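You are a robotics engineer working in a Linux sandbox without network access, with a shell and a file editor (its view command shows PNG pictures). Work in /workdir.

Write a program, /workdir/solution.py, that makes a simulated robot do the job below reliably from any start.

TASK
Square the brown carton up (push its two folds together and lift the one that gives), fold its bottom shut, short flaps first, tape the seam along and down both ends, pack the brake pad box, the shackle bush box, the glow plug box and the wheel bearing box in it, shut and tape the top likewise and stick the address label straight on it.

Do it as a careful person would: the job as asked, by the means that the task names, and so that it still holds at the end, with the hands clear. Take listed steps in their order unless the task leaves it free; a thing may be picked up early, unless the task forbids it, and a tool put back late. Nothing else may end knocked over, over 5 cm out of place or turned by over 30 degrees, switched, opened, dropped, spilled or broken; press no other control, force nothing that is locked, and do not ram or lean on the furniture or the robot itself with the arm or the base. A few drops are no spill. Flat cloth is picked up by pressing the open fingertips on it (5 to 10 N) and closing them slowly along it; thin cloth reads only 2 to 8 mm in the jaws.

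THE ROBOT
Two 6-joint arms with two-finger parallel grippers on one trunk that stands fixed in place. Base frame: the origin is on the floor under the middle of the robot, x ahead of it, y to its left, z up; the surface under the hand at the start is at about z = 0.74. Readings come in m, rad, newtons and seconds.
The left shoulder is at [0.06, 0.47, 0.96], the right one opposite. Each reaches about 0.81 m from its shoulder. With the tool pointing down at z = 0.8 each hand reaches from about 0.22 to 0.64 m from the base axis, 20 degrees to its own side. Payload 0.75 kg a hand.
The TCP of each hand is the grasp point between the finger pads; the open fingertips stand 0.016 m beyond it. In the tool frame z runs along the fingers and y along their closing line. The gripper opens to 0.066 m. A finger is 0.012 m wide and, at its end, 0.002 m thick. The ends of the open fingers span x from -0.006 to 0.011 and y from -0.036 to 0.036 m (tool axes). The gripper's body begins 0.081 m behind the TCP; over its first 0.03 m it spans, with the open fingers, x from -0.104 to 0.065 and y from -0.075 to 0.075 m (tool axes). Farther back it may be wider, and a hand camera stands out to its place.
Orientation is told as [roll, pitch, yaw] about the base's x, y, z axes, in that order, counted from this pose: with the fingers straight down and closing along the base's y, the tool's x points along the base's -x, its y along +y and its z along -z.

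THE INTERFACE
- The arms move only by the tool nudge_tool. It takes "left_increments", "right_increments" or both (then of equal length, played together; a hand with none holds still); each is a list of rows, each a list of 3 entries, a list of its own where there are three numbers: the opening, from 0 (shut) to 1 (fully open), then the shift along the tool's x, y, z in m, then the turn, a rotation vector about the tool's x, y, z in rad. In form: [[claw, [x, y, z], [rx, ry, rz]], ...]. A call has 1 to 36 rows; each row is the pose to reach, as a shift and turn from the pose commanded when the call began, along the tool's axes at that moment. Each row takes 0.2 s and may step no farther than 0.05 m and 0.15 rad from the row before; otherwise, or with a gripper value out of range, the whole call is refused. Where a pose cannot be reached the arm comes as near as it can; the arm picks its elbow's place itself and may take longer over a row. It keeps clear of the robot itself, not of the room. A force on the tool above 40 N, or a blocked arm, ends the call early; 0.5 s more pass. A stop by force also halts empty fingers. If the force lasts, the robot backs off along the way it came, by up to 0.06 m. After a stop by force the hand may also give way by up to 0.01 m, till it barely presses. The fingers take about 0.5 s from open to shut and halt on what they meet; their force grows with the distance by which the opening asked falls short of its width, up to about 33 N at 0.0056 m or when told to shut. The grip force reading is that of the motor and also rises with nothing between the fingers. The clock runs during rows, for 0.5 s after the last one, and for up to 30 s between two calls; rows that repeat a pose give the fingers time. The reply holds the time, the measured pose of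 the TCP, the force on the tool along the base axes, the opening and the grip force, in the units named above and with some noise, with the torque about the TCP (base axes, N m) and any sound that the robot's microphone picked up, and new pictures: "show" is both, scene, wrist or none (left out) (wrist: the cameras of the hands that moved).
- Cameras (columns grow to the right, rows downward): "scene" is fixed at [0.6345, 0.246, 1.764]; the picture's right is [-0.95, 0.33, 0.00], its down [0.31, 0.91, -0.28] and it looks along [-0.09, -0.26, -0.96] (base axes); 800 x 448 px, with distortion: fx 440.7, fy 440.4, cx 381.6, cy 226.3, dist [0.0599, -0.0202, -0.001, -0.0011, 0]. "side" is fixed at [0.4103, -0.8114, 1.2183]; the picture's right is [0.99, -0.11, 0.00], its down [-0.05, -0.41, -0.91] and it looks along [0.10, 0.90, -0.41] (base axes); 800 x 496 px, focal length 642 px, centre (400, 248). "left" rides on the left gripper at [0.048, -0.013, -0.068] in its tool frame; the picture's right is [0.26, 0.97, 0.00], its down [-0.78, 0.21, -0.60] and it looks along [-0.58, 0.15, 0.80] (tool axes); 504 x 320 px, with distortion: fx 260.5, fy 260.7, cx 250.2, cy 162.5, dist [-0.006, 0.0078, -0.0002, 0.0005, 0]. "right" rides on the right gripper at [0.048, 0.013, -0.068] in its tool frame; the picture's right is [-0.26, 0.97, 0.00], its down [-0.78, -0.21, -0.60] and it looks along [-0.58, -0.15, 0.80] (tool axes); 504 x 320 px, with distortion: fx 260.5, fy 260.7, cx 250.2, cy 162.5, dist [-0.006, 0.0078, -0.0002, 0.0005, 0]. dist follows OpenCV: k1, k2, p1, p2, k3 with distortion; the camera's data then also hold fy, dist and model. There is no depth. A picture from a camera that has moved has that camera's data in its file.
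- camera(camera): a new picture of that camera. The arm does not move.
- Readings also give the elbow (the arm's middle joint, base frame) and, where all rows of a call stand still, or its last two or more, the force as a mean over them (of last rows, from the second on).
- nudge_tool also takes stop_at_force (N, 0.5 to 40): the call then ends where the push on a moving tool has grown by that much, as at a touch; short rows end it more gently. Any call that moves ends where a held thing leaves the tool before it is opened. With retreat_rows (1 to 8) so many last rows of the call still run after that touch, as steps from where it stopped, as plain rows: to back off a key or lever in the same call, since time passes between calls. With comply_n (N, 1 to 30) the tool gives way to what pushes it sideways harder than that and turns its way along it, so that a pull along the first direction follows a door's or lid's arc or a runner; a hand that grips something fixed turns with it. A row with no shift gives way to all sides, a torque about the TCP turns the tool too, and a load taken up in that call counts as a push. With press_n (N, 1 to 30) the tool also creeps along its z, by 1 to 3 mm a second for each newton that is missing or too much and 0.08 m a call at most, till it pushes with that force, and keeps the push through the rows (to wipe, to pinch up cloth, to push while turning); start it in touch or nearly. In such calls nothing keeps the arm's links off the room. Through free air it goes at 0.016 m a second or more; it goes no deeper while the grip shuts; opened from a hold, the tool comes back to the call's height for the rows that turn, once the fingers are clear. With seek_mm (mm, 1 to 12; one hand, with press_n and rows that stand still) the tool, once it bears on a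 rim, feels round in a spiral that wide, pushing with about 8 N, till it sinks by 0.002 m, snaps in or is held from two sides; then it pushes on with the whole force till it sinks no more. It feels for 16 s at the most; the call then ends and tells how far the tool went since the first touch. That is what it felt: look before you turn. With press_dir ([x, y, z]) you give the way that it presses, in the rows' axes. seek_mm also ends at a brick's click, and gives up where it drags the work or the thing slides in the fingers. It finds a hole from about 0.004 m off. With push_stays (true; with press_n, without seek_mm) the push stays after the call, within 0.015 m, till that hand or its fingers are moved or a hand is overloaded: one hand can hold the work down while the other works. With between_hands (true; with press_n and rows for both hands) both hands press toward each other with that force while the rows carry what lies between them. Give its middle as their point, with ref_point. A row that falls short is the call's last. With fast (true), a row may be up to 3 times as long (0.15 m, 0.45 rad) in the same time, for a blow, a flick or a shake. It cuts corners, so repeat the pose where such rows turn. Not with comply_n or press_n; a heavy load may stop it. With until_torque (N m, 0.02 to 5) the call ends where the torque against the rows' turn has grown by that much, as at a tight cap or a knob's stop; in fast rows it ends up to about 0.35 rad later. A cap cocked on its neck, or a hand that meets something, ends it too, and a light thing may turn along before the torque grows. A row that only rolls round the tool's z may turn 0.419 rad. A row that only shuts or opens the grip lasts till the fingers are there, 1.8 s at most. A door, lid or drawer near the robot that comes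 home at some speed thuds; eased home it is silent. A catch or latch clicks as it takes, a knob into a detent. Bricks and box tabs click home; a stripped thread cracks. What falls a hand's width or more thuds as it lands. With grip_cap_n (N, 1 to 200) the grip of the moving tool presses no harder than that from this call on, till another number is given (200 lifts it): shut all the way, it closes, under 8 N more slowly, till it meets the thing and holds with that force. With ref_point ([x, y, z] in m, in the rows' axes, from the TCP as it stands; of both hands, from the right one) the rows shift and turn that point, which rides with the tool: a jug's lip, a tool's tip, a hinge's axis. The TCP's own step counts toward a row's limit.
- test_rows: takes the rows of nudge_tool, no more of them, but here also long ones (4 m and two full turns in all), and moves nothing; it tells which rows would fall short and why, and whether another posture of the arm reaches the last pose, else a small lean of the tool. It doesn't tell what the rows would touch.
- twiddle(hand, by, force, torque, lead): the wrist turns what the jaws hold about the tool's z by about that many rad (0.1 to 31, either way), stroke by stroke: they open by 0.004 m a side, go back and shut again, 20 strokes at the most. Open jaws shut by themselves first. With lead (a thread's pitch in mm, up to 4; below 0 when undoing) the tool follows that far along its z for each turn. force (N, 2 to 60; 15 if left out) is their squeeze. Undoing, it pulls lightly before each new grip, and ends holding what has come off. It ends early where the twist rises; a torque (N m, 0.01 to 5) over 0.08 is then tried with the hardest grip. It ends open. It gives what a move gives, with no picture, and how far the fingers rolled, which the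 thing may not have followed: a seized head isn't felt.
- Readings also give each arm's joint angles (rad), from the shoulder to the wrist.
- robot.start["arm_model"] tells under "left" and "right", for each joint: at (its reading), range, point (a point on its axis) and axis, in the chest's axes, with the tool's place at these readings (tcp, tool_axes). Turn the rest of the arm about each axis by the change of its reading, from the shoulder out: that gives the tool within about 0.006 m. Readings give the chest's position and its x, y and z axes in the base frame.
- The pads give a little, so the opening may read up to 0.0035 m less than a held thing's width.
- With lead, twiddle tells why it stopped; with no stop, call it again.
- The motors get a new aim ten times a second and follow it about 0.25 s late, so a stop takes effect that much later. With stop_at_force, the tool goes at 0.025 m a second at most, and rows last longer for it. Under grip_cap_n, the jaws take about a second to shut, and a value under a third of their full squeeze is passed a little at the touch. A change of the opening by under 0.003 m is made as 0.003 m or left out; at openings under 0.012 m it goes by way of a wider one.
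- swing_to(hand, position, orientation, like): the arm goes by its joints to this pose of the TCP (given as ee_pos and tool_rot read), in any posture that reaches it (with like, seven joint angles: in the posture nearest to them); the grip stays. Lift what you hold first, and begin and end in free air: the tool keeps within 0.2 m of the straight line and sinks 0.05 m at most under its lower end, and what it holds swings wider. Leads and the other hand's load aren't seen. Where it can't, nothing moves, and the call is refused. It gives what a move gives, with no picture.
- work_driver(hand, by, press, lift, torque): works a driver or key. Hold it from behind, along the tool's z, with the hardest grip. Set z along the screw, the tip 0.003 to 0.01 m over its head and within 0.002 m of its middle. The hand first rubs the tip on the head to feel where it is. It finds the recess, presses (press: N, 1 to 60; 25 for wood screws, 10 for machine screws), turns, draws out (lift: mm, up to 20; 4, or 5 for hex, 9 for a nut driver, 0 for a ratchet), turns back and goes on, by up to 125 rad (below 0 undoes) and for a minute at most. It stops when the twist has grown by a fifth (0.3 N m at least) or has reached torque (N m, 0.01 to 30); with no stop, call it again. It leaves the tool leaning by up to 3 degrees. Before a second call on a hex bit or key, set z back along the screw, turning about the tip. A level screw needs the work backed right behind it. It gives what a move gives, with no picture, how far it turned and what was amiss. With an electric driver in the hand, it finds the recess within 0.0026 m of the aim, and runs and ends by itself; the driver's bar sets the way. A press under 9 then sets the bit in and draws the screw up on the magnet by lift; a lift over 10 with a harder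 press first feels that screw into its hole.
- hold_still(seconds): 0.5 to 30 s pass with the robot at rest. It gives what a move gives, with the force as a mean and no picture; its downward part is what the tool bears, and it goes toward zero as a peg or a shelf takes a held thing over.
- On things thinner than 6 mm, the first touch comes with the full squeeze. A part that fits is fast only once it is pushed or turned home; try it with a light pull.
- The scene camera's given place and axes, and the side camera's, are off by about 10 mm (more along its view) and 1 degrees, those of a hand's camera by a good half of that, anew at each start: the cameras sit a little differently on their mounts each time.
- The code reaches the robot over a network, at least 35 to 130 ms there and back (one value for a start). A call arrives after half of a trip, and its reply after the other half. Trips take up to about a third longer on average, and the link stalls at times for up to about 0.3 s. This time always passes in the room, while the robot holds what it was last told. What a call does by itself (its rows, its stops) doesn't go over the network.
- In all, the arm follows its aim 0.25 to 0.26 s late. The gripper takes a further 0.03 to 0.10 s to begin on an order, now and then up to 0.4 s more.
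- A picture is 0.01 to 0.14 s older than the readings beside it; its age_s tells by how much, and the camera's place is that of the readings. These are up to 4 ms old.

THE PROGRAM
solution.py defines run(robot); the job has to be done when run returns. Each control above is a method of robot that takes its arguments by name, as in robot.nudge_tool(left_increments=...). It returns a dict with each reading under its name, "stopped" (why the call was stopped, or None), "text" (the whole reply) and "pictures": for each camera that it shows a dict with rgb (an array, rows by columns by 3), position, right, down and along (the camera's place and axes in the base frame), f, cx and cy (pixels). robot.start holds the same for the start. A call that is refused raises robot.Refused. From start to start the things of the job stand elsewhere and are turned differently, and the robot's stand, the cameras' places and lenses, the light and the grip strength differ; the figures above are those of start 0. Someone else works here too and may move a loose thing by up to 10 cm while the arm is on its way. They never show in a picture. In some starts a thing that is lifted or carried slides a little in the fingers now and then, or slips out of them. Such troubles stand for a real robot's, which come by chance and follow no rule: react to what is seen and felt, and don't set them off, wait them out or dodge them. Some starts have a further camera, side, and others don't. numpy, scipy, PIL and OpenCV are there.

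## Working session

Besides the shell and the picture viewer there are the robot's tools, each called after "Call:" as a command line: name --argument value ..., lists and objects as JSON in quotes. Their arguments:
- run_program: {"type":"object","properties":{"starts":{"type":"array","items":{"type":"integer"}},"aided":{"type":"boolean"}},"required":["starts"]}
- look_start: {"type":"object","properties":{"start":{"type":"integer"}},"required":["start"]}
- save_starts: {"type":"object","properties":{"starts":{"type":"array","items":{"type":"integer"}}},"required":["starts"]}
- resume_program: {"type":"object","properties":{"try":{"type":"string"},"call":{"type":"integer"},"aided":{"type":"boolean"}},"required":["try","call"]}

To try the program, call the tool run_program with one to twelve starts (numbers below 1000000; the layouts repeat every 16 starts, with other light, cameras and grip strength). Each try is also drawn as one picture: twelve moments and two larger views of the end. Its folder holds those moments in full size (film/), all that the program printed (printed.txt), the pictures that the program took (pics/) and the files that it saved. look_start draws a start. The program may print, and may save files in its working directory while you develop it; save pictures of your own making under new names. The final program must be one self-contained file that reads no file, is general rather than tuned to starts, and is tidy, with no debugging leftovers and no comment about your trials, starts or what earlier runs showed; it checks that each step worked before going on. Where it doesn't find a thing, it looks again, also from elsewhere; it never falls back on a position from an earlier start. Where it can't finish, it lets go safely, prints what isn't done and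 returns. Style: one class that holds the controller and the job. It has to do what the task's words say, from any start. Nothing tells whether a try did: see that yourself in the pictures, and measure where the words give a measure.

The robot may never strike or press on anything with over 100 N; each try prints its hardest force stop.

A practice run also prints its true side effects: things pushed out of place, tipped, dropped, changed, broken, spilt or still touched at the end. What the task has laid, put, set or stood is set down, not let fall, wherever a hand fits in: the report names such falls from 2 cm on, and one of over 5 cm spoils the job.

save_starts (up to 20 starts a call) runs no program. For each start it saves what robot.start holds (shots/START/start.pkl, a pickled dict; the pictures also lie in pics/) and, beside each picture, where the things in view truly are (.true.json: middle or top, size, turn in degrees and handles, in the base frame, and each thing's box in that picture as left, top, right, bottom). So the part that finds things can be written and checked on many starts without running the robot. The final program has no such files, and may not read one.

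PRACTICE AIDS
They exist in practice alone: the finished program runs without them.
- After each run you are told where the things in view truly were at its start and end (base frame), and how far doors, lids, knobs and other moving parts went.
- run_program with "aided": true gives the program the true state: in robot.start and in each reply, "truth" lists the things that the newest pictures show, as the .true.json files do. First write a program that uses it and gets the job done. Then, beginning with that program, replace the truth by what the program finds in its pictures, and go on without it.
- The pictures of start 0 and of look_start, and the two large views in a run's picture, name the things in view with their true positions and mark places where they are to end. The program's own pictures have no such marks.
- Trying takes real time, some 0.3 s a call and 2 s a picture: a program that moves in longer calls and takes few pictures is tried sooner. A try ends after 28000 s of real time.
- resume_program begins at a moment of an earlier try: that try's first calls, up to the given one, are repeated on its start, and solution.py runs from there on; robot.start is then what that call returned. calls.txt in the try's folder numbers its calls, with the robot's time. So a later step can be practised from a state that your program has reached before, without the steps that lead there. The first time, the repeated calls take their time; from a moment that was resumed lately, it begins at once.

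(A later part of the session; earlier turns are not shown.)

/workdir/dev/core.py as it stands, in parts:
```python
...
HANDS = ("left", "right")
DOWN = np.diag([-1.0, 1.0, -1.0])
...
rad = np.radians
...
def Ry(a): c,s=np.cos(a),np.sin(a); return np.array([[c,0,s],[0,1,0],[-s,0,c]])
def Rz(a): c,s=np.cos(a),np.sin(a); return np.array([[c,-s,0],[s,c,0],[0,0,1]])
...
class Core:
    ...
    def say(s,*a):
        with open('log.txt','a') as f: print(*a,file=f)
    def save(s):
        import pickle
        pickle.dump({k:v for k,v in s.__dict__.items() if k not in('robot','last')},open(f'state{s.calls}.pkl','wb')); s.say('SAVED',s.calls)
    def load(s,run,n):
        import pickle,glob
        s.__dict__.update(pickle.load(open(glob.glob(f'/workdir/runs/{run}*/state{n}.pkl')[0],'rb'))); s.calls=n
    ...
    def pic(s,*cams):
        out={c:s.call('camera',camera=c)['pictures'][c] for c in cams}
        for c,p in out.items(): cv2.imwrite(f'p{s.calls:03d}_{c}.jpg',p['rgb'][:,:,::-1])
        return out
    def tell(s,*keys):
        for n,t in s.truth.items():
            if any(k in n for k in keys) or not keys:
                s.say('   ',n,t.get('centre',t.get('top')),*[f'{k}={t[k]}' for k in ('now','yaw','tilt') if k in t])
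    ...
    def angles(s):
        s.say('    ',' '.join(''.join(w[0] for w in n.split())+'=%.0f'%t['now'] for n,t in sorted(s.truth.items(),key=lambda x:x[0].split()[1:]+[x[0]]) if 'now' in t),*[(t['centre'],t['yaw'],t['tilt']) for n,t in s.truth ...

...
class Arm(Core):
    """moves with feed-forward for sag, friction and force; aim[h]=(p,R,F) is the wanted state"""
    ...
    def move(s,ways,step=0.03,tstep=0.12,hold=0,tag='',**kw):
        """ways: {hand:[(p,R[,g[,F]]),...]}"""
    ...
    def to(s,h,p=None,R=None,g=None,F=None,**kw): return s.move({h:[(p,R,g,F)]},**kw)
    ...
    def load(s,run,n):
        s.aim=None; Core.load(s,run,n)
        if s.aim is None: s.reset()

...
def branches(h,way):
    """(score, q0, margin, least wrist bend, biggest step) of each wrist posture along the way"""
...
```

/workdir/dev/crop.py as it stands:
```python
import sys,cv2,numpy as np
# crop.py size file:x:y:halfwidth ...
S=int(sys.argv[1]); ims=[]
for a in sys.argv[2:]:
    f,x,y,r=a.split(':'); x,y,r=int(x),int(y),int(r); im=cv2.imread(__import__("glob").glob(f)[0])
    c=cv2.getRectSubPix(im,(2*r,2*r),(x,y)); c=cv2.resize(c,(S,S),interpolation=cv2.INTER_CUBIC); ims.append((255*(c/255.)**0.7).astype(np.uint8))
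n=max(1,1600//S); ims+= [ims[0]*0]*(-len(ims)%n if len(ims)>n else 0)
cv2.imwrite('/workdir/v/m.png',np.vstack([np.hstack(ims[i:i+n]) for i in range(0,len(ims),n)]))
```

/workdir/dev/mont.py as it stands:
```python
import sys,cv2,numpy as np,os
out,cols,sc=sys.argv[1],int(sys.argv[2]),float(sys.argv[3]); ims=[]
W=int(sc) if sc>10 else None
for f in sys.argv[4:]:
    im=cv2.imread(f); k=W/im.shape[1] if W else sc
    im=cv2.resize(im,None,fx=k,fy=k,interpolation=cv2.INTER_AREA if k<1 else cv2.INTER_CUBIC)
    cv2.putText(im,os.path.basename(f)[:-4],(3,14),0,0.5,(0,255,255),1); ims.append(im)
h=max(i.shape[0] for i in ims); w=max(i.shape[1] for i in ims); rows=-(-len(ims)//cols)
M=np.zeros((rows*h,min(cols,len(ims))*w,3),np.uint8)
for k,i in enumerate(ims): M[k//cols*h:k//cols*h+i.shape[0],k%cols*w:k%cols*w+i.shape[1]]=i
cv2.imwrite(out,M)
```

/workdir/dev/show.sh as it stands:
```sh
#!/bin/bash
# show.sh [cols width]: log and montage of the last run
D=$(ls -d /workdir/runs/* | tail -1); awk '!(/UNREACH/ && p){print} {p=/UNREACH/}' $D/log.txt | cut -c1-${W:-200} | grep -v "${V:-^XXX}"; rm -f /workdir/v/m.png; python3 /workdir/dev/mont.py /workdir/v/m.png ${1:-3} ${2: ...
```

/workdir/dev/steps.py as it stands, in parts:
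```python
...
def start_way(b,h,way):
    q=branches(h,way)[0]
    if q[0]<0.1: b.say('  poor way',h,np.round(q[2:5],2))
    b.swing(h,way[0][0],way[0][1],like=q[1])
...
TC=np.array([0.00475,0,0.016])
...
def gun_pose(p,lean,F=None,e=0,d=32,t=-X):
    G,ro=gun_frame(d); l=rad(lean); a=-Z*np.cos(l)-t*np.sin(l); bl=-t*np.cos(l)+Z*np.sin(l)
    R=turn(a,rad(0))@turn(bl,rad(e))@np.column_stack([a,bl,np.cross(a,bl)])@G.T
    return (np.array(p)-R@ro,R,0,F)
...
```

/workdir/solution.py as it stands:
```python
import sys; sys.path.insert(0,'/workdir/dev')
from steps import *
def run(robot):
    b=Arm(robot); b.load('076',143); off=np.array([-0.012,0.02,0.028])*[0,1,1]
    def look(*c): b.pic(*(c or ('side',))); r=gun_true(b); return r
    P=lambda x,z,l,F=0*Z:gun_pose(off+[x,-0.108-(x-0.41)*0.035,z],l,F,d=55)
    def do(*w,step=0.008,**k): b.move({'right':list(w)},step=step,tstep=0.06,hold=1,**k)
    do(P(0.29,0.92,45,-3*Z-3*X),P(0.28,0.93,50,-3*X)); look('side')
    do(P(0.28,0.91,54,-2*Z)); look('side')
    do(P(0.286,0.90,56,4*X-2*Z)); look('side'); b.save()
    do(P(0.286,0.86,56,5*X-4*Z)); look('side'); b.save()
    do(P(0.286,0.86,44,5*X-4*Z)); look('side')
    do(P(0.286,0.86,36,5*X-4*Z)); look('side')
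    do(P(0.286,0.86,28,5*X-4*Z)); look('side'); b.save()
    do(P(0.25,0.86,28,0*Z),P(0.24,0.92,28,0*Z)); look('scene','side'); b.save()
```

View /workdir/v/m.png

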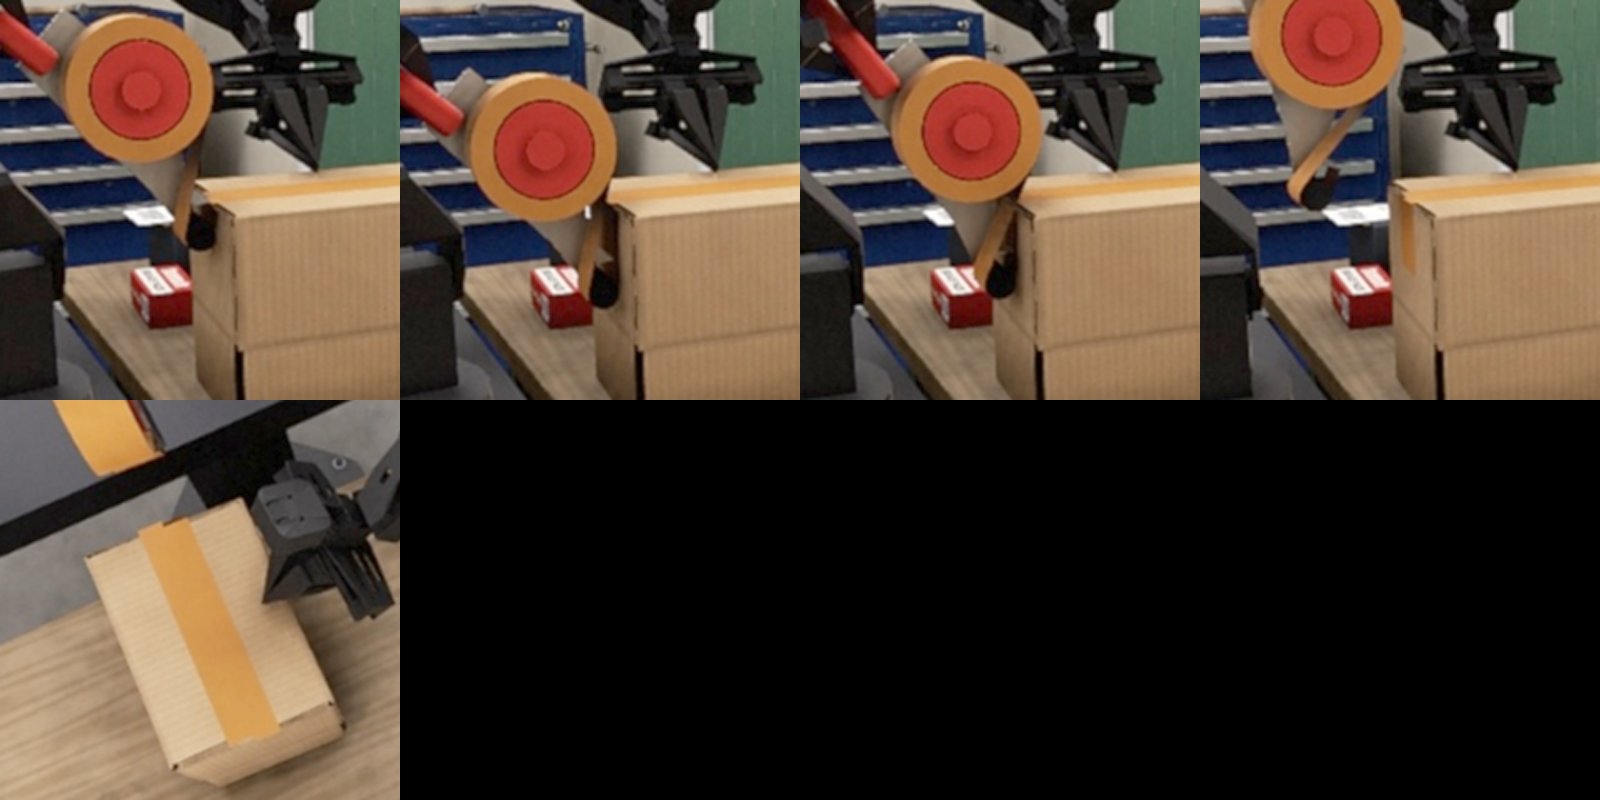

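```bash
cd /workdir; cat dev/lay.py; python3 dev/lay.py; python3 - <<'E'
import json,glob
for n in range(16):
    T={}
    for f in glob.glob(f'/workdir/shots/{n}/pics/*.true.json'):
        d=json.load(open(f)); d=d if isinstance(d,list) else d.get('things',d)
        for t in d: T[t['name']]=t
    o=f'{n:2d} '
    for k in ('brown carton','brake pad box','shackle bush box','glow plug box','wheel bearing box','address label','red tape gun'):
        t=T.get(k)
        o+= f" {k[:5]}({t['centre'][0]:.2f},{t['centre'][1]:.2f},{t['yaw']:.0f})" if t else f' {k[:5]}(-)'
    print(o)
print({k:T[k].get('size') for k in T})
E
```

```text
import json,glob,numpy as np
def truth(s):
    T={}
    for f in glob.glob(f'/workdir/shots/{s}/pics/*.true.json'):
        d=json.load(open(f))
        for t in (d if isinstance(d,list) else d.get('things',d)): T[t['name']]=t
    return T
def flat(T):
    if 'brown carton' in T:
        t=T['brown carton']; a=np.radians(t['yaw']); u=-np.array([np.cos(a),np.sin(a),0]); return np.array(t['centre'])+0.11*u,u
    l=np.array(T['brown carton left wall']['centre']); r=np.array(T['brown carton back wall']['centre']); u=(l-r)*[1,1,0]; u/=np.linalg.norm(u); return l+0.075*u,u
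if __name__=='__main__':
    import cv2
    ims=[]
    for s in range(16):
        T=truth(s); LF,u=flat(T); v=np.cross(u,[0,0,1]); im=np.full((240,400,3),255,np.uint8)
        px=lambda p:(int((0.5-p[1])*330),int((0.85-p[0])*330))
        def rect(c,a,b,col): cv2.polylines(im,[np.array([px(c+i*a+j*b) for i,j in((1,1),(1,-1),(-1,-1),(-1,1))])],1,col,1,16)
        for y in np.arange(-0.6,0.5,0.1): cv2.line(im,px([0,y]),px([1,y]),(200,200,200) if abs(y)>.01 else (120,120,120))
        for x in np.arange(0.2,0.9,0.1): cv2.line(im,px([x,-1]),px([x,1]),(200,200,200) if abs(x-0.4)>.01 else (120,120,120))
        rect(LF-0.185*u,0.185*u,0.125*v,(0,80,160))
        for n,t in T.items():
            if 'size' in t and 'centre' in t and not n.startswith('brown'):
                a=np.radians(t['yaw']); e=np.array([np.cos(a),np.sin(a),0]); rect(np.array(t['centre']),e*t['size'][0]/2,np.cross(e,[0,0,1])*t['size'][1]/2,(0,0,255) if 'gun' in n else (0,140,0) if 'box' in n else (0,0,0))
        cv2.putText(im,str(s),(3,15),0,0.5,(0,0,0)); ims.append(im)
    cv2.imwrite('/workdir/v/m.png',np.vstack([np.hstack(ims[i*4:i*4+4]) for i in range(4)]))
 0  brown(0.44,-0.04,-93) brake(0.38,0.15,-174) shack(0.67,0.31,-154) glow (0.47,0.17,-85) wheel(0.55,0.19,22) addre(0.44,0.31,-83) red t(-)
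 1  brown(-) brake(0.34,0.14,-91) shack(0.63,0.15,-6) glow (0.43,0.07,-54) wheel(0.56,0.06,138) addre(0.42,0.22,-92) red t(-)
 2  brown(0.39,-0.10,-75) brake(0.35,0.12,17) shack(0.57,0.12,49) glow (0.70,0.20,140) wheel(0.46,0.10,-80) addre(0.41,0.26,-80) red t(-)
 3  brown(0.37,-0.04,-79) brake(0.33,0.18,-92) shack(0.56,0.31,6) glow (0.42,0.18,-77) wheel(0.59,0.13,-116) addre(0.33,0.32,-87) red t(-)
 4  brown(0.40,-0.18,-82) brake(0.33,0.01,-175) shack(0.61,-0.05,-112) glow (0.49,0.01,-80) wheel(0.52,0.12,-15) addre(0.34,0.16,-92) red t(-)
 5  brown(0.38,-0.09,-74) brake(0.36,0.12,99) shack(0.54,0.13,-28) glow (0.63,0.22,-169) wheel(0.31,0.25,-165) addre(0.43,0.26,-78) red t(-)
 6  brown(0.34,-0.08,-79) brake(0.35,0.11,-88) shack(0.52,0.26,124) glow (0.55,0.13,42) wheel(0.44,0.11,-83) addre(0.34,0.25,-62) red t(-)
 7  brown(-) brake(0.37,0.17,-77) shack(0.59,0.32,-97) glow (0.36,0.32,81) wheel(0.53,0.17,-86) addre(0.44,0.31,-88) red t(-)
 8  brown(0.37,-0.07,-71) brake(0.61,0.17,21) shack(0.41,0.13,67) glow (0.31,0.14,-104) wheel(0.50,0.08,-86) addre(0.41,0.28,-90) red t(-)
 9  brown(0.39,-0.12,-92) brake(0.34,0.06,0) shack(0.47,0.05,166) glow (0.48,0.23,91) wheel(0.56,0.06,-85) addre(0.33,0.19,-89) red t(-)
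10  brown(0.44,-0.09,-68) brake(0.33,0.12,71) shack(0.61,0.13,-37) glow (0.43,0.11,-90) wheel(0.64,0.24,97) addre(0.40,0.26,-97) red t(-)
11  brown(0.42,-0.20,-121) brake(0.25,0.09,94) shack(0.59,0.17,123) glow (0.34,0.04,115) wheel(0.45,-0.00,-84) addre(0.34,0.18,-85) red t(-)
12  brown(0.46,-0.03,-90) brake(0.33,0.18,-94) shack(0.68,0.22,68) glow (0.41,0.18,-91) wheel(0.54,0.27,94) addre(0.39,0.32,-90) red t(-)
13  brown(0.38,-0.10,-81) brake(0.35,0.12,11) shack(0.56,0.24,-19) glow (0.68,0.18,-95) wheel(0.48,0.11,-146) addre(0.33,0.27,-111) red t(-)
14  brown(0.47,-0.06,-86) brake(0.41,0.12,-162) shack(0.54,0.29,110) glow (0.61,0.19,166) wheel(0.56,0.11,-83) addre(0.36,0.27,-79) red t(-)
15  brown(0.41,-0.12,-90) brake(0.30,0.05,74) shack(0.53,0.17,-37) glow (0.58,0.08,-12) wheel(0.44,0.04,-44) addre(0.34,0.22,-90) red t(-)
{'brown carton': [0.22, 0.101, 0.004], 'brake pad box': [0.1, 0.052, 0.038], 'brown carton inside': [0.208, 0.138], 'shackle bush box': [0.08, 0.044, 0.04], 'glow plug box': [0.1, 0.036, 0.024], 'wheel bearing box': [0.056, 0.056, 0.022], 'address label': [0.076, 0.114, 0.0], 'label feeder': [0.12, 0.118, 0.075], 'brown carton back wall': None, 'brown carton front bottom flap': None, 'brown carton back bottom flap': None, 'brown carton left wall': None, 'brown carton left bottom flap': None, 'brown carton right wall': None, 'brown carton right bottom flap': None, 'brown carton front top flap': None}
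```

View /workdir/v/m.png

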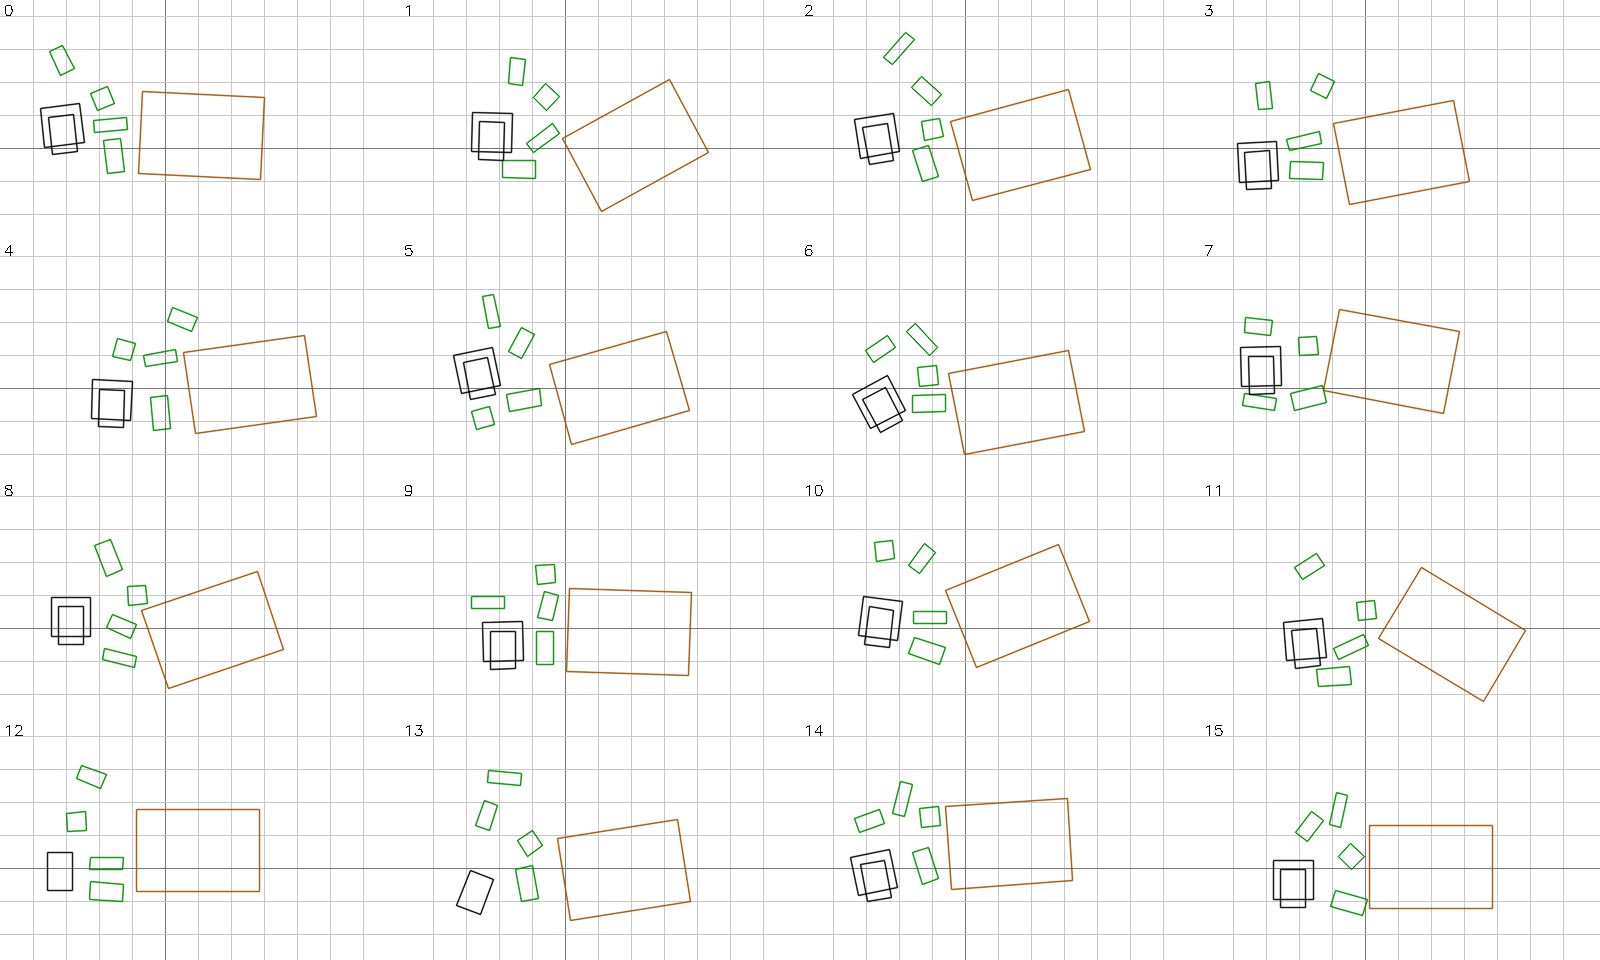

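```bash
cd /workdir; cat runs/075*/solution.py; cat runs/075*/log.txt; cat runs/070*/solution.py; python3 - <<'E'
import sys; sys.path.insert(0,'dev')
import pickle,glob
s=pickle.load(open(glob.glob('runs/078*/state160.pkl')[0],'rb')); print(s.keys(), s['weight'], s['q'])
E
```

```text
import sys; sys.path.insert(0,'/workdir/dev')
from steps import *
def run(robot):
    b=Arm(robot); b.load('070',112)
    def look(*c): b.pic(*(c or ('side',))); gun_true(b); b.tell('tape ')
    R=Ry(rad(-34))@Rz(np.pi)@DOWN; p=np.array([0.408,-0.405,0.769])
    W=[(p+0.08*Z,R),(p,R),(p+0.12*Z,R)]; b.say([(np.round(x[1],2),np.round(x[2:5],2)) for x in branches('right',W)])
    start_way(b,'right',W); look('right')
    b.to('right',p,step=0.015,hold=1); b.to('right',g=0,hold=4); look('right','side')
    G,ro=gun_frame(40); b.arm={'right':(ro,G@[0.055,0.018,0.0])}
    b.weight['right']=4; b.to('right',p+0.10*Z,step=0.012,hold=1); look('side','right'); b.call('hold_still',seconds=4); look(); b.save()
    W=[gun_pose([0.55,-0.30,0.86],3,d=40),gun_pose([0.555,-0.113,0.862],3,d=40)]
    b.move({'right':W},step=0.02,tstep=0.08,hold=1); look('side','scene','right'); b.save()
    P=lambda x,z,l,F=0*Z:gun_pose([x,-0.106-(x-0.41)*0.035,z],l,F,d=40)
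    def do(*w,step=0.008,**k): b.move({'right':list(w)},step=step,tstep=0.06,hold=1,**k)
    do(P(0.55,0.862,3),P(0.534,0.862,3,-5*X)); look('side')
    do(P(0.534,0.89,4,-4*X+3*Z),P(0.534,0.918,8,-3*X+4*Z)); look('side')
    do(P(0.534,0.934,12,-1*X+4*Z),P(0.527,0.94,12,-3*X+2*Z),P(0.515,0.938,12,-2*Z-4*X),P(0.50,0.932,12,-5*Z-4*X),P(0.48,0.932,12,-6*Z-4*X)); look('scene','left','side'); b.save()
[(array([ 0.27,  0.03,  2.48, -1.26,  0.16, -1.66]), array([0.4 , 0.15, 0.56])), (array([ 0.27,  0.03,  2.48,  1.88, -0.16,  1.48]), array([0.16, 0.15, 0.56]))]
113 t159 swing q[0.26,0.03,2.48,-1.25,0.15,-1.68] r:[0.407,-0.406,0.848] e[-1,-1,-1] F[4,1,-3] o0.050
    roller [ 0.602 -0.437  0.769] gz [ 0. -0.  1.] lean 90 in tool [0.118 0.032 0.175] gx [0.83 0.01 0.56]
    red tape gun [0.46, -0.386, 0.769] yaw=0.0 tilt=0
115 t161  r:[0.406,-0.405,0.767] e[-2,0,-2] F[-3,-1,4] o0.050
116 t163  r:[0.407,-0.404,0.768] e[-1,1,-2] F[-3,-1,3] o0.023
    roller [ 0.603 -0.454  0.769] gz [-0.  0.  1.] lean 90 in tool [0.163 0.052 0.108] gx [0.83 0.03 0.56]
    red tape gun [0.462, -0.4, 0.769] yaw=-1.0 tilt=0
119 t166  r:[0.408,-0.403,0.866] e[0,2,-3] F[1,-1,-7] o0.022
    roller [ 0.598 -0.456  0.805] gz [ 0.32 -0.05  0.95] lean 71 in tool [0.124 0.053 0.156] gx [0.61 0.07 0.79]
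    red tape gun [0.469, -0.396, 0.852] yaw=-3.0 tilt=19
    roller [ 0.599 -0.456  0.806] gz [ 0.32 -0.07  0.95] lean 71 in tool [0.124 0.053 0.157] gx [0.61 0.06 0.79]
    red tape gun [0.469, -0.396, 0.854] yaw=-3.0 tilt=19
SAVED 123
125 t180  r:[0.575,-0.112,1.055] e[-3,1,0] F[-11,-5,-7] o0.021
    roller [ 0.548 -0.066  0.868] gz [-0.04 -0.96 -0.28] lean 1 in tool [0.112 0.036 0.155] gx [0.56 0.04 0.83]
    red tape gun [0.598, -0.107, 1.004] yaw=87.0 tilt=106
SAVED 128
129 t182  r:[0.558,-0.11,1.051] e[1,0,-4] F[18,5,-2] o0.022
    roller [ 0.536 -0.064  0.863] gz [-0.07 -0.96 -0.28] lean 2 in tool [0.115 0.027 0.155] gx [ 0.56 -0.    0.83]
    red tape gun [0.582, -0.107, 1.0] yaw=82.0 tilt=106
131 t184  r:[0.533,-0.104,1.119] e[-7,7,7] F[13,5,-1] o0.022
    roller [ 0.528 -0.056  0.93 ] gz [-0.02 -0.96 -0.29] lean 7 in tool [0.116 0.028 0.155] gx [ 0.57 -0.    0.82]
    red tape gun [0.562, -0.099, 1.07] yaw=67.0 tilt=107
133 t188  r:[0.464,-0.101,1.126] e[-8,8,-1] F[7,3,4] o0.022
    roller [ 0.465 -0.055  0.934] gz [-0.02 -0.96 -0.27] lean 9 in tool [0.117 0.032 0.155] gx [0.57 0.02 0.82]
    red tape gun [0.495, -0.096, 1.076] yaw=62.0 tilt=106
SAVED 136
import sys; sys.path.insert(0,'/workdir/dev')
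from steps import *
def run(robot):
    b=Arm(robot); b.load('068',104)
    def look(*c): b.pic(*(c or ('side',))); b.angles(); b.tell('gun','tape')
    c=np.array([0.4075,-0.1115,0.918])
    R=leaning(22,-44,[0.404,0.966,0]); b.to('left',b.aim['left'][0]+0.04*Z,g=1)
    W=[(c+[-0.01,0,0.065]-R@TC,R,1),(c+[-0.01,0,0.03]-R@TC,R,1,-4*Z),(c+[-0.01,0,0.0]-R@TC,R,1,-12*Z)]
    b.to('right',[0.407,-0.36,0.98],g=0.75)
    start_way(b,'left',W); b.move({'left':W[1:]},step=0.012,hold=1); look('side','left')
    b.swing('right',[0.407,-0.409,0.86],DOWN); look('right'); b.save()
    b.to('right',[0.407,-0.409,0.762],step=0.015,hold=1); b.to('right',g=0,hold=4); look('right')
    b.weight['right']=4; b.to('right',[0.407,-0.409,0.90],step=0.012,hold=1); look('side'); b.save()
    W=[gun_pose([0.555,-0.30,0.86],3),gun_pose([0.555,-0.113,0.862],3)]
    b.move({'right':W},step=0.02,tstep=0.08,hold=1); look('side','scene','right'); b.save()
dict_keys(['calls', 'cmd', 'grip', 'truth', 'known', 'aim', 'q', 'side', 'weight', 'l0', 'r0', 'arm']) {'left': 0, 'right': 4} {'left': array([ 0.78948829,  0.60393645,  1.35872721,  1.00126983,  0.71939843,
       -1.41379633]), 'right': array([ 1.41765468, -0.27297126,  1.80246479, -0.37262713,  0.93336984,
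       -0.19277022])}
```

```bash
cd /workdir; cat >> dev/steps.py <<'E'
def gun_back(b,p,look):
    R=Ry(rad(-34))@Rz(np.pi)@DOWN
    b.move({'right':[gun_pose([0.30,-0.25,0.95],20,d=55),gun_pose([0.45,-0.33,0.90],12,d=55),(p+0.12*Z,R,0)]},step=0.025,tstep=0.09,hold=1); look()
    b.to('right',p+0.03*Z,step=0.012); b.weight['right']=0; b.to('right',p,step=0.008,hold=1); look()
    b.to('right',g=0.75,hold=3); b.to('right',p+0.12*Z); b.arm={}; look()
def flip(b,c,yaw,goal,look,F=7,way=1):
    def at(h,c,rho,tau,gap=0,F=F,yaw=0):
        s=1 if h=='left' else -1; A=Rz(yaw); n=s*A[:,1]; t=rad(tau); w=A@Ry(rad(rho))@Z
        z=-n*np.cos(t)-w*np.sin(t); x=w*np.cos(t)-n*np.sin(t); R=np.column_stack([x,np.cross(z,x),z])
        return (np.array(c)+n*(0.078+gap+0.00475*abs(np.sin(t)))-R@TC,R,float(h=='right'),-F*n)
    c0=np.array([*c[:2],0.853]); m=np.array([*goal,0.92]); e=np.array([*goal,0.808])
    K=[(c0+0.10*Z,180,-25,0.06,0,yaw),(c0,180,-15,0.03,0,yaw),(c0,180,-15,0.004,0,yaw),(c0,180,-15,0,F,yaw),(c0+0.02*Z,180,-15,0,F,yaw),(m,180,-5,0,F,0),(m,120,3,0,F,0),(m,60,8,0,F,0),(m,0,15,0,F,0),(e+0.02*Z,0,40,0,F,0),(e-0.003*Z,0,42,0,F,0),(e,0,42,0.003,0,0),(e+0.01*Z,0,42,0.03,0,0),(e+0.12*Z,0,42,0.05,0,0)]
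    W={'right':[at('right',k[0],way*k[1],*k[2:]) for k in K],'left':[at('left',k[0],0,42,*k[3:]) for k in K]}
    for h in HANDS: b.say([np.round(x[2:5],2) for x in branches(h,W[h])]); b.to(h,g=W[h][0][2]); start_way(b,h,W[h])
    def do(i,j,**k): b.move({h:W[h][i:j] for h in HANDS},**k)
    do(1,3); do(3,4,step=0.005,hold=2); look(); do(4,6,step=0.015); look(); do(6,7,tstep=0.1); look(); do(7,9,tstep=0.1); look(); do(9,11,step=0.012,hold=1); look(); do(11,14); look()
E
cat > solution.py <<'E'
import sys; sys.path.insert(0,'/workdir/dev')
from steps import *
def run(robot):
    b=Arm(robot); b.load('078',160)
    def look(*c): b.pic(*(c or ('side',))); b.tell('gun'); b.angles()
    b.to('left',b.aim['left'][0]+[0,0.05,0.05],g=0)
    gun_back(b,np.array([0.408,-0.395,0.769]),look); b.save()
    flip(b,np.array([0.407,-0.109]),rad(-2),(0.40,-0.10),look); b.save()
E
python3 dev/dry.py 1 | cut -c1-150
```

```text
161 t1  l:[0.411,0.012,1.003] e[1,2,18] F[0,0,0] o0.000 
163 t10  r:[0.411,-0.392,0.894] e[3,3,5] F[0,0,0] o0.000 
164 t12  r:[0.411,-0.394,0.803] e[3,1,4] F[0,0,0] o0.000 
165 t13  r:[0.413,-0.392,0.772] e[5,3,3] F[0,0,0] o0.000 
166 t15  r:[0.413,-0.392,0.772] e[5,3,3] F[0,0,0] o0.050 
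  LIMIT/JUMP row right [ 0.415 -0.391  0.87 ] [ 0.31 -0.01  2.45 -1.05  0.2  -1.85]
167 t16  r:[0.415,-0.391,0.9] e[7,4,11] F[0,0,0] o0.050 
[array([0.49, 0.6 , 0.07]), array([0.49, 0.6 , 0.07])]
168 t17  l:[0.411,0.012,1.003] e[1,2,18] F[0,0,0] o0.000 
169 t18 swing q[0.65,0.38,1.56,0.94,0.85,1.67] l:[0.414,0.049,0.977] e[1,2,17] F[0,0,0] o0.000 
[array([0.32, 0.8 , 0.08]), array([-0.07,  0.8 ,  6.2 ])]
170 t19  r:[0.415,-0.391,0.9] e[7,4,11] F[0,0,0] o0.066 
171 t20 swing q[0.08,0.17,2.1,-1.84,-1.21,0.94] r:[0.407,-0.262,0.97] e[5,-1,6] F[0,0,0] o0.066 
172 t22  l:[0.413,-0.014,0.87] e[3,-6,10] F[0,0,0] o0.000 r:[0.408,-0.204,0.867] e[5,3,5] F[0,0,0] o0.066 
173 t23  l:[0.398,-0.033,0.875] e[-13,-20,15] F[0,0,0] o0.000 r:[0.401,-0.189,0.868] e[-3,14,7] F[0,0,0] o0.066 
174 t25  l:[0.384,-0.018,0.95] e[-16,-15,22] F[0,0,0] o0.000 r:[0.396,-0.18,0.942] e[-4,14,16] F[0,0,0] o0.066 
175 t28  l:[0.384,-0.018,0.95] e[-16,-15,22] F[0,0,0] o0.000 r:[0.393,-0.184,0.928] e[-4,10,6] F[0,0,0] o0.066 
176 t32  l:[0.384,-0.018,0.95] e[-16,-15,22] F[0,0,0] o0.000 r:[0.392,-0.183,0.931] e[-8,13,12] F[0,0,0] o0.066 
177 t35  l:[0.386,-0.02,0.822] e[-14,-16,10] F[0,0,0] o0.000 r:[0.398,-0.179,0.821] e[-2,17,9] F[0,0,0] o0.066 
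178 t37  l:[0.405,0.044,0.958] e[5,-2,23] F[0,0,0] o0.000 r:[0.406,-0.246,0.949] e[6,0,14] F[0,0,0] o0.066 
dry ok 37
```

Call:
resume_program --try "078_start12" --call 160 --aided true

```text
start 12: the program ran to its end; ended at 266 s after 27 calls; force stops 1, the hardest at 42 N; side effects: none; picture: runs/079_start12/film.png
truly, at the start (base frame, m): brown carton middle [0.455, -0.025, 0.742], turned -90.0 degrees; brake pad box middle [0.33, 0.177, 0.759], turned -94.0 degrees; brown carton inside top [0.41, -0.025, 0.818], turned -90.0 degrees; shackle bush box middle [0.678, 0.224, 0.76], turned 68.0 degrees; glow plug box middle [0.415, 0.177, 0.752], turned -91.0 degrees; wheel bearing box middle [0.542, 0.268, 0.751], turned 94.0 degrees; address label middle [0.39, 0.317, 0.815], turned -90.0 degrees; brown carton front bottom flap middle [0.366, -0.025, 0.742], turned to 0.0 degrees (shut 90.0, open 0.0); brown carton left bottom flap middle [0.37, 0.01, 0.748], turned to 0.0 degrees (shut 90.0, open 0.0); brown carton back bottom flap middle [0.366, -0.175, 0.751], turned to 0.0 degrees (shut 90.0, open 0.0); brown carton left wall middle [0.455, 0.01, 0.748], turned to 2.0 degrees (shut 90.0, open 0.0); brown carton back wall middle [0.455, -0.175, 0.751], turned to 178.0 degrees (shut 90.0, open 0.0); brown carton right bottom flap middle [0.37, -0.21, 0.744], turned to -0.0 degrees (shut 90.0, open 0.0); brown carton right wall middle [0.455, -0.21, 0.744], turned to 2.0 degrees (shut 90.0, open 0.0); brown carton left top flap middle [0.54, 0.01, 0.748], turned to 0.0 degrees (shut 90.0, open 0.0); brown carton front top flap middle [0.544, -0.025, 0.742], turned to 0.0 degrees (shut 90.0, open 0.0)
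truly, at the end (base frame, m): brown carton middle [0.456, -0.186, 0.792], turned 175.0 degrees; brake pad box middle [0.33, 0.177, 0.759], turned -94.0 degrees; brown carton inside top [0.463, -0.11, 0.748], turned 175.0 degrees; shackle bush box middle [0.678, 0.224, 0.76], turned 68.0 degrees; glow plug box middle [0.415, 0.177, 0.752], turned -91.0 degrees; wheel bearing box middle [0.542, 0.268, 0.751], turned 94.0 degrees; address label middle [0.39, 0.317, 0.815], turned -90.0 degrees; brown carton front top flap middle [0.457, -0.185, 0.881], turned to 1.5 degrees (shut 90.0, open 0.0); brown carton back top flap middle [0.462, -0.033, 0.881], turned to 0.4 degrees (shut 90.0, open 0.0); brown carton right top flap middle [0.348, -0.101, 0.877], turned to 0.2 degrees (shut 90.0, open 0.0); brown carton back wall middle [0.462, -0.033, 0.792], turned to 92.6 degrees (shut 90.0, open 0.0); brown carton right wall middle [0.348, -0.101, 0.792], turned to 87.4 degrees (shut 90.0, open 0.0); brown carton left top flap middle [0.571, -0.119, 0.877], turned to -0.2 degrees (shut 90.0, open 0.0); brown carton front bottom flap middle [0.46, -0.148, 0.742], turned to 90.4 degrees (shut 90.0, open 0.0); brown carton back bottom flap middle [0.459, -0.071, 0.742], turned to 90.3 degrees (shut 90.0, open 0.0); red tape gun middle [0.462, -0.394, 0.769], turned -6.0 degrees
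truly, parts that move: brown carton front bottom flap turns from 90 (shut) to 0 (open) degrees: 0 at the start, 0 to 90.5 on the way, 90.4 at the end; brown carton left bottom flap turns from 90 (shut) to 0 (open) degrees: 0 at the start, 0 to 97.6 on the way, 94.3 at the end; brown carton back bottom flap turns from 90 (shut) to 0 (open) degrees: 0 at the start, 0 to 90.4 on the way, 90.3 at the end; brown carton left wall turns from 90 (shut) to 0 (open) degrees: 2 at the start, 2 to 87.4 on the way, 87.4 at the end; brown carton back wall turns from 90 (shut) to 0 (open) degrees: 178 at the start, 92.6 to 178 on the way, 92.6 at the end; brown carton right bottom flap turns from 90 (shut) to 0 (open) degrees: -0 at the start, -0 to 93.1 on the way, 90.9 at the end; brown carton right wall turns from 90 (shut) to 0 (open) degrees: 2 at the start, 2 to 87.4 on the way, 87.4 at the end; brown carton left top flap turns from 90 (shut) to 0 (open) degrees: 0 at the start, -0.2 to 0 on the way, -0.2 at the end
```

```bash
cd /workdir; bash dev/show.sh 4 400
```

```text
161 t222  l:[0.41,0.011,0.984] e[0,1,-1] F[5,-4,-1] o0.000
163 t231  r:[0.407,-0.396,0.889] e[-1,-1,0] F[0,-1,0] o0.022
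    red tape gun [0.469, -0.39, 0.875] yaw=-6.0 tilt=19
     bbf=90 fbf=90 lbf=98 rbf=93 bw=93 lw=87 rw=87 ([0.402, -0.186, 0.866], -2.0, 90)
165 t234  r:[0.409,-0.395,0.801] e[1,0,2] F[-1,-1,1] o0.022
166 t235  r:[0.405,-0.393,0.767] e[-3,2,-2] F[-3,-1,5] o0.022
    red tape gun [0.462, -0.393, 0.77] yaw=-6.0 tilt=1
     bbf=90 fbf=90 lbf=98 rbf=93 bw=93 ([0.402, -0.186, 0.866], -2.0, 90)
168 t237  r:[0.407,-0.392,0.768] e[-1,3,-1] F[-2,-1,3] o0.050
169 t239  r:[0.407,-0.395,0.888] e[-1,0,-1] F[0,0,-3] o0.050
    red tape gun [0.462, -0.394, 0.769] yaw=-6.0 tilt=0
     bbf=90 fbf=90 lbf=98 rbf=93 bw=93 lw=87 rw=87 ([0.402, -0.186, 0.866], -2.0, 90)
SAVED 170
[array([0.49, 0.6 , 0.07]), array([0.49, 0.6 , 0.07])]
171 t240  l:[0.409,0.013,0.985] e[-1,3,-1] F[2,-2,0] o0.000
172 t243 swing q[0.66,0.41,1.57,0.93,0.85,1.66] l:[0.41,0.048,0.958] e[-2,1,-3] F[5,-4,-2] o0.000
[array([0.32, 0.8 , 0.08]), array([-0.07,  0.8 ,  6.2 ])]
173 t244  r:[0.408,-0.395,0.89] e[0,0,1] F[2,0,-2] o0.066
174 t247 swing q[0.08,0.17,2.11,-1.84,-1.2,0.93] r:[0.403,-0.261,0.965] e[1,0,1] F[-3,0,1] o0.066
175 t248  l:[0.409,-0.009,0.858] e[-1,0,-2] F[-5,5,1] o0.000 r:[0.402,-0.204,0.862] e[-2,2,0] F[-3,-1,2] o0.066
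176 t250  l:[0.409,-0.014,0.86] e[-1,-1,-1] F[-5,13,1] o0.000 r:[0.402,-0.199,0.862] e[-2,3,0] F[-5,-9,3] o0.066
     bbf=90 fbf=90 lbf=98 rbf=93 btf=1 ftf=0 bw=93 lw=87 rw=87 ([0.401, -0.188, 0.866], -6.0, 90)
178 t252  l:[0.396,-0.007,0.924] e[-4,-4,-3] F[5,0,-2] o0.000 r:[0.398,-0.191,0.925] e[-2,3,-1] F[0,-5,-4] o0.066
     bbf=90 fbf=90 lbf=98 rbf=93 btf=0 ftf=0 bw=93 lw=87 rw=87 ([0.397, -0.182, 0.934], -3.0, 97)
180 t255  l:[0.396,-0.007,0.926] e[-5,-3,-2] F[6,1,-3] o0.000 r:[0.394,-0.19,0.92] e[-3,4,-2] F[-4,-6,1] o0.066
     bbf=90 fbf=90 lbf=97 rbf=93 ftf=0 rtf=-0 bw=93 lw=87 rw=87 ([0.4, -0.182, 0.919], -7.0, 87)
182 t260  l:[0.393,-0.008,0.926] e[-7,-5,-2] F[4,3,-3] o0.000 r:[0.399,-0.195,0.92] e[-1,1,0] F[4,-7,-4] o0.066
     bbf=90 fbf=90 lbf=95 rbf=91 btf=0 ftf=0 rtf=-0 bw=93 rw=87 ([0.423, -0.186, 0.927], 177.0, 98)
184 t263  l:[0.405,-0.008,0.845] e[5,-5,33] F[1,1,4] o0.000 r:[0.409,-0.198,0.836] e[9,-2,24] F[-1,-2,0] o0.066 stopped in row 11 (left hand): the force on the tool passed its limit at 42 N (the readi
     bbf=90 fbf=90 lbf=94 rbf=91 btf=0 ftf=2 ltf=-0 rtf=0 bw=93 rw=87 ([0.456, -0.186, 0.792], 175.0, 90)
186 t265  l:[0.402,0.042,0.948] e[2,-4,13] F[1,0,-3] o0.000 r:[0.402,-0.245,0.942] e[2,1,7] F[-1,0,-4] o0.066
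    red tape gun [0.462, -0.394, 0.769] yaw=-6.0 tilt=0
     bbf=90 fbf=90 rbf=91 btf=0 ftf=2 ltf=-0 rtf=0 bw=93 rw=87 ([0.456, -0.186, 0.792], 175.0, 90)
SAVED 187
```

View /workdir/v/m.png

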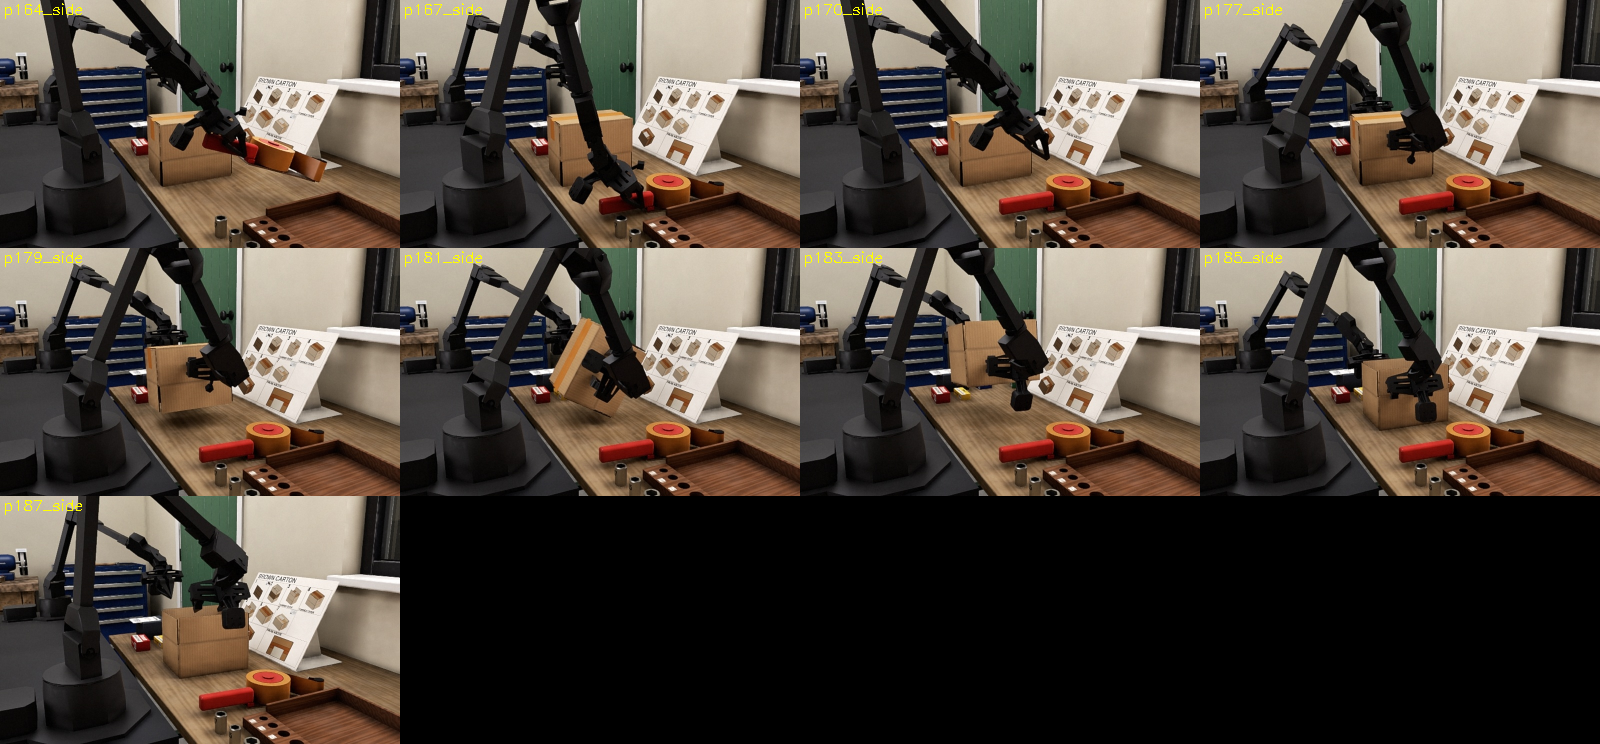

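```bash
cd /workdir; grep -n "stopped" runs/079*/log.txt | cut -c1-600; tail -12 runs/079*/calls.txt | cut -c1-300; python3 dev/crop.py 530 'runs/079*/p179_side.jpg:400:260:150' 'runs/079*/p181_side.jpg:400:260:150' 'runs/079*/p183_side.jpg:400:260:150' 'runs/079*/p185_side.jpg:400:260:150' 'runs/079*/p187_side.jpg:400:260:150' 'runs/079*/p167_side.jpg:400:340:150'
```

```text
29:184 t263  l:[0.405,-0.008,0.845] e[5,-5,33] F[1,1,4] o0.000 r:[0.409,-0.198,0.836] e[9,-2,24] F[-1,-2,0] o0.066 stopped in row 11 (left hand): the force on the tool passed its limit at 42 N (the readings are from after the
176 249.9 s nudge_tool
177 250.0 s camera
178 251.8 s nudge_tool
179 252.0 s camera
180 254.9 s nudge_tool
181 255.0 s camera
182 260.1 s nudge_tool
183 260.2 s camera
184 263.2 s nudge_tool
185 263.3 s camera
186 265.4 s nudge_tool
187 265.5 s camera
```

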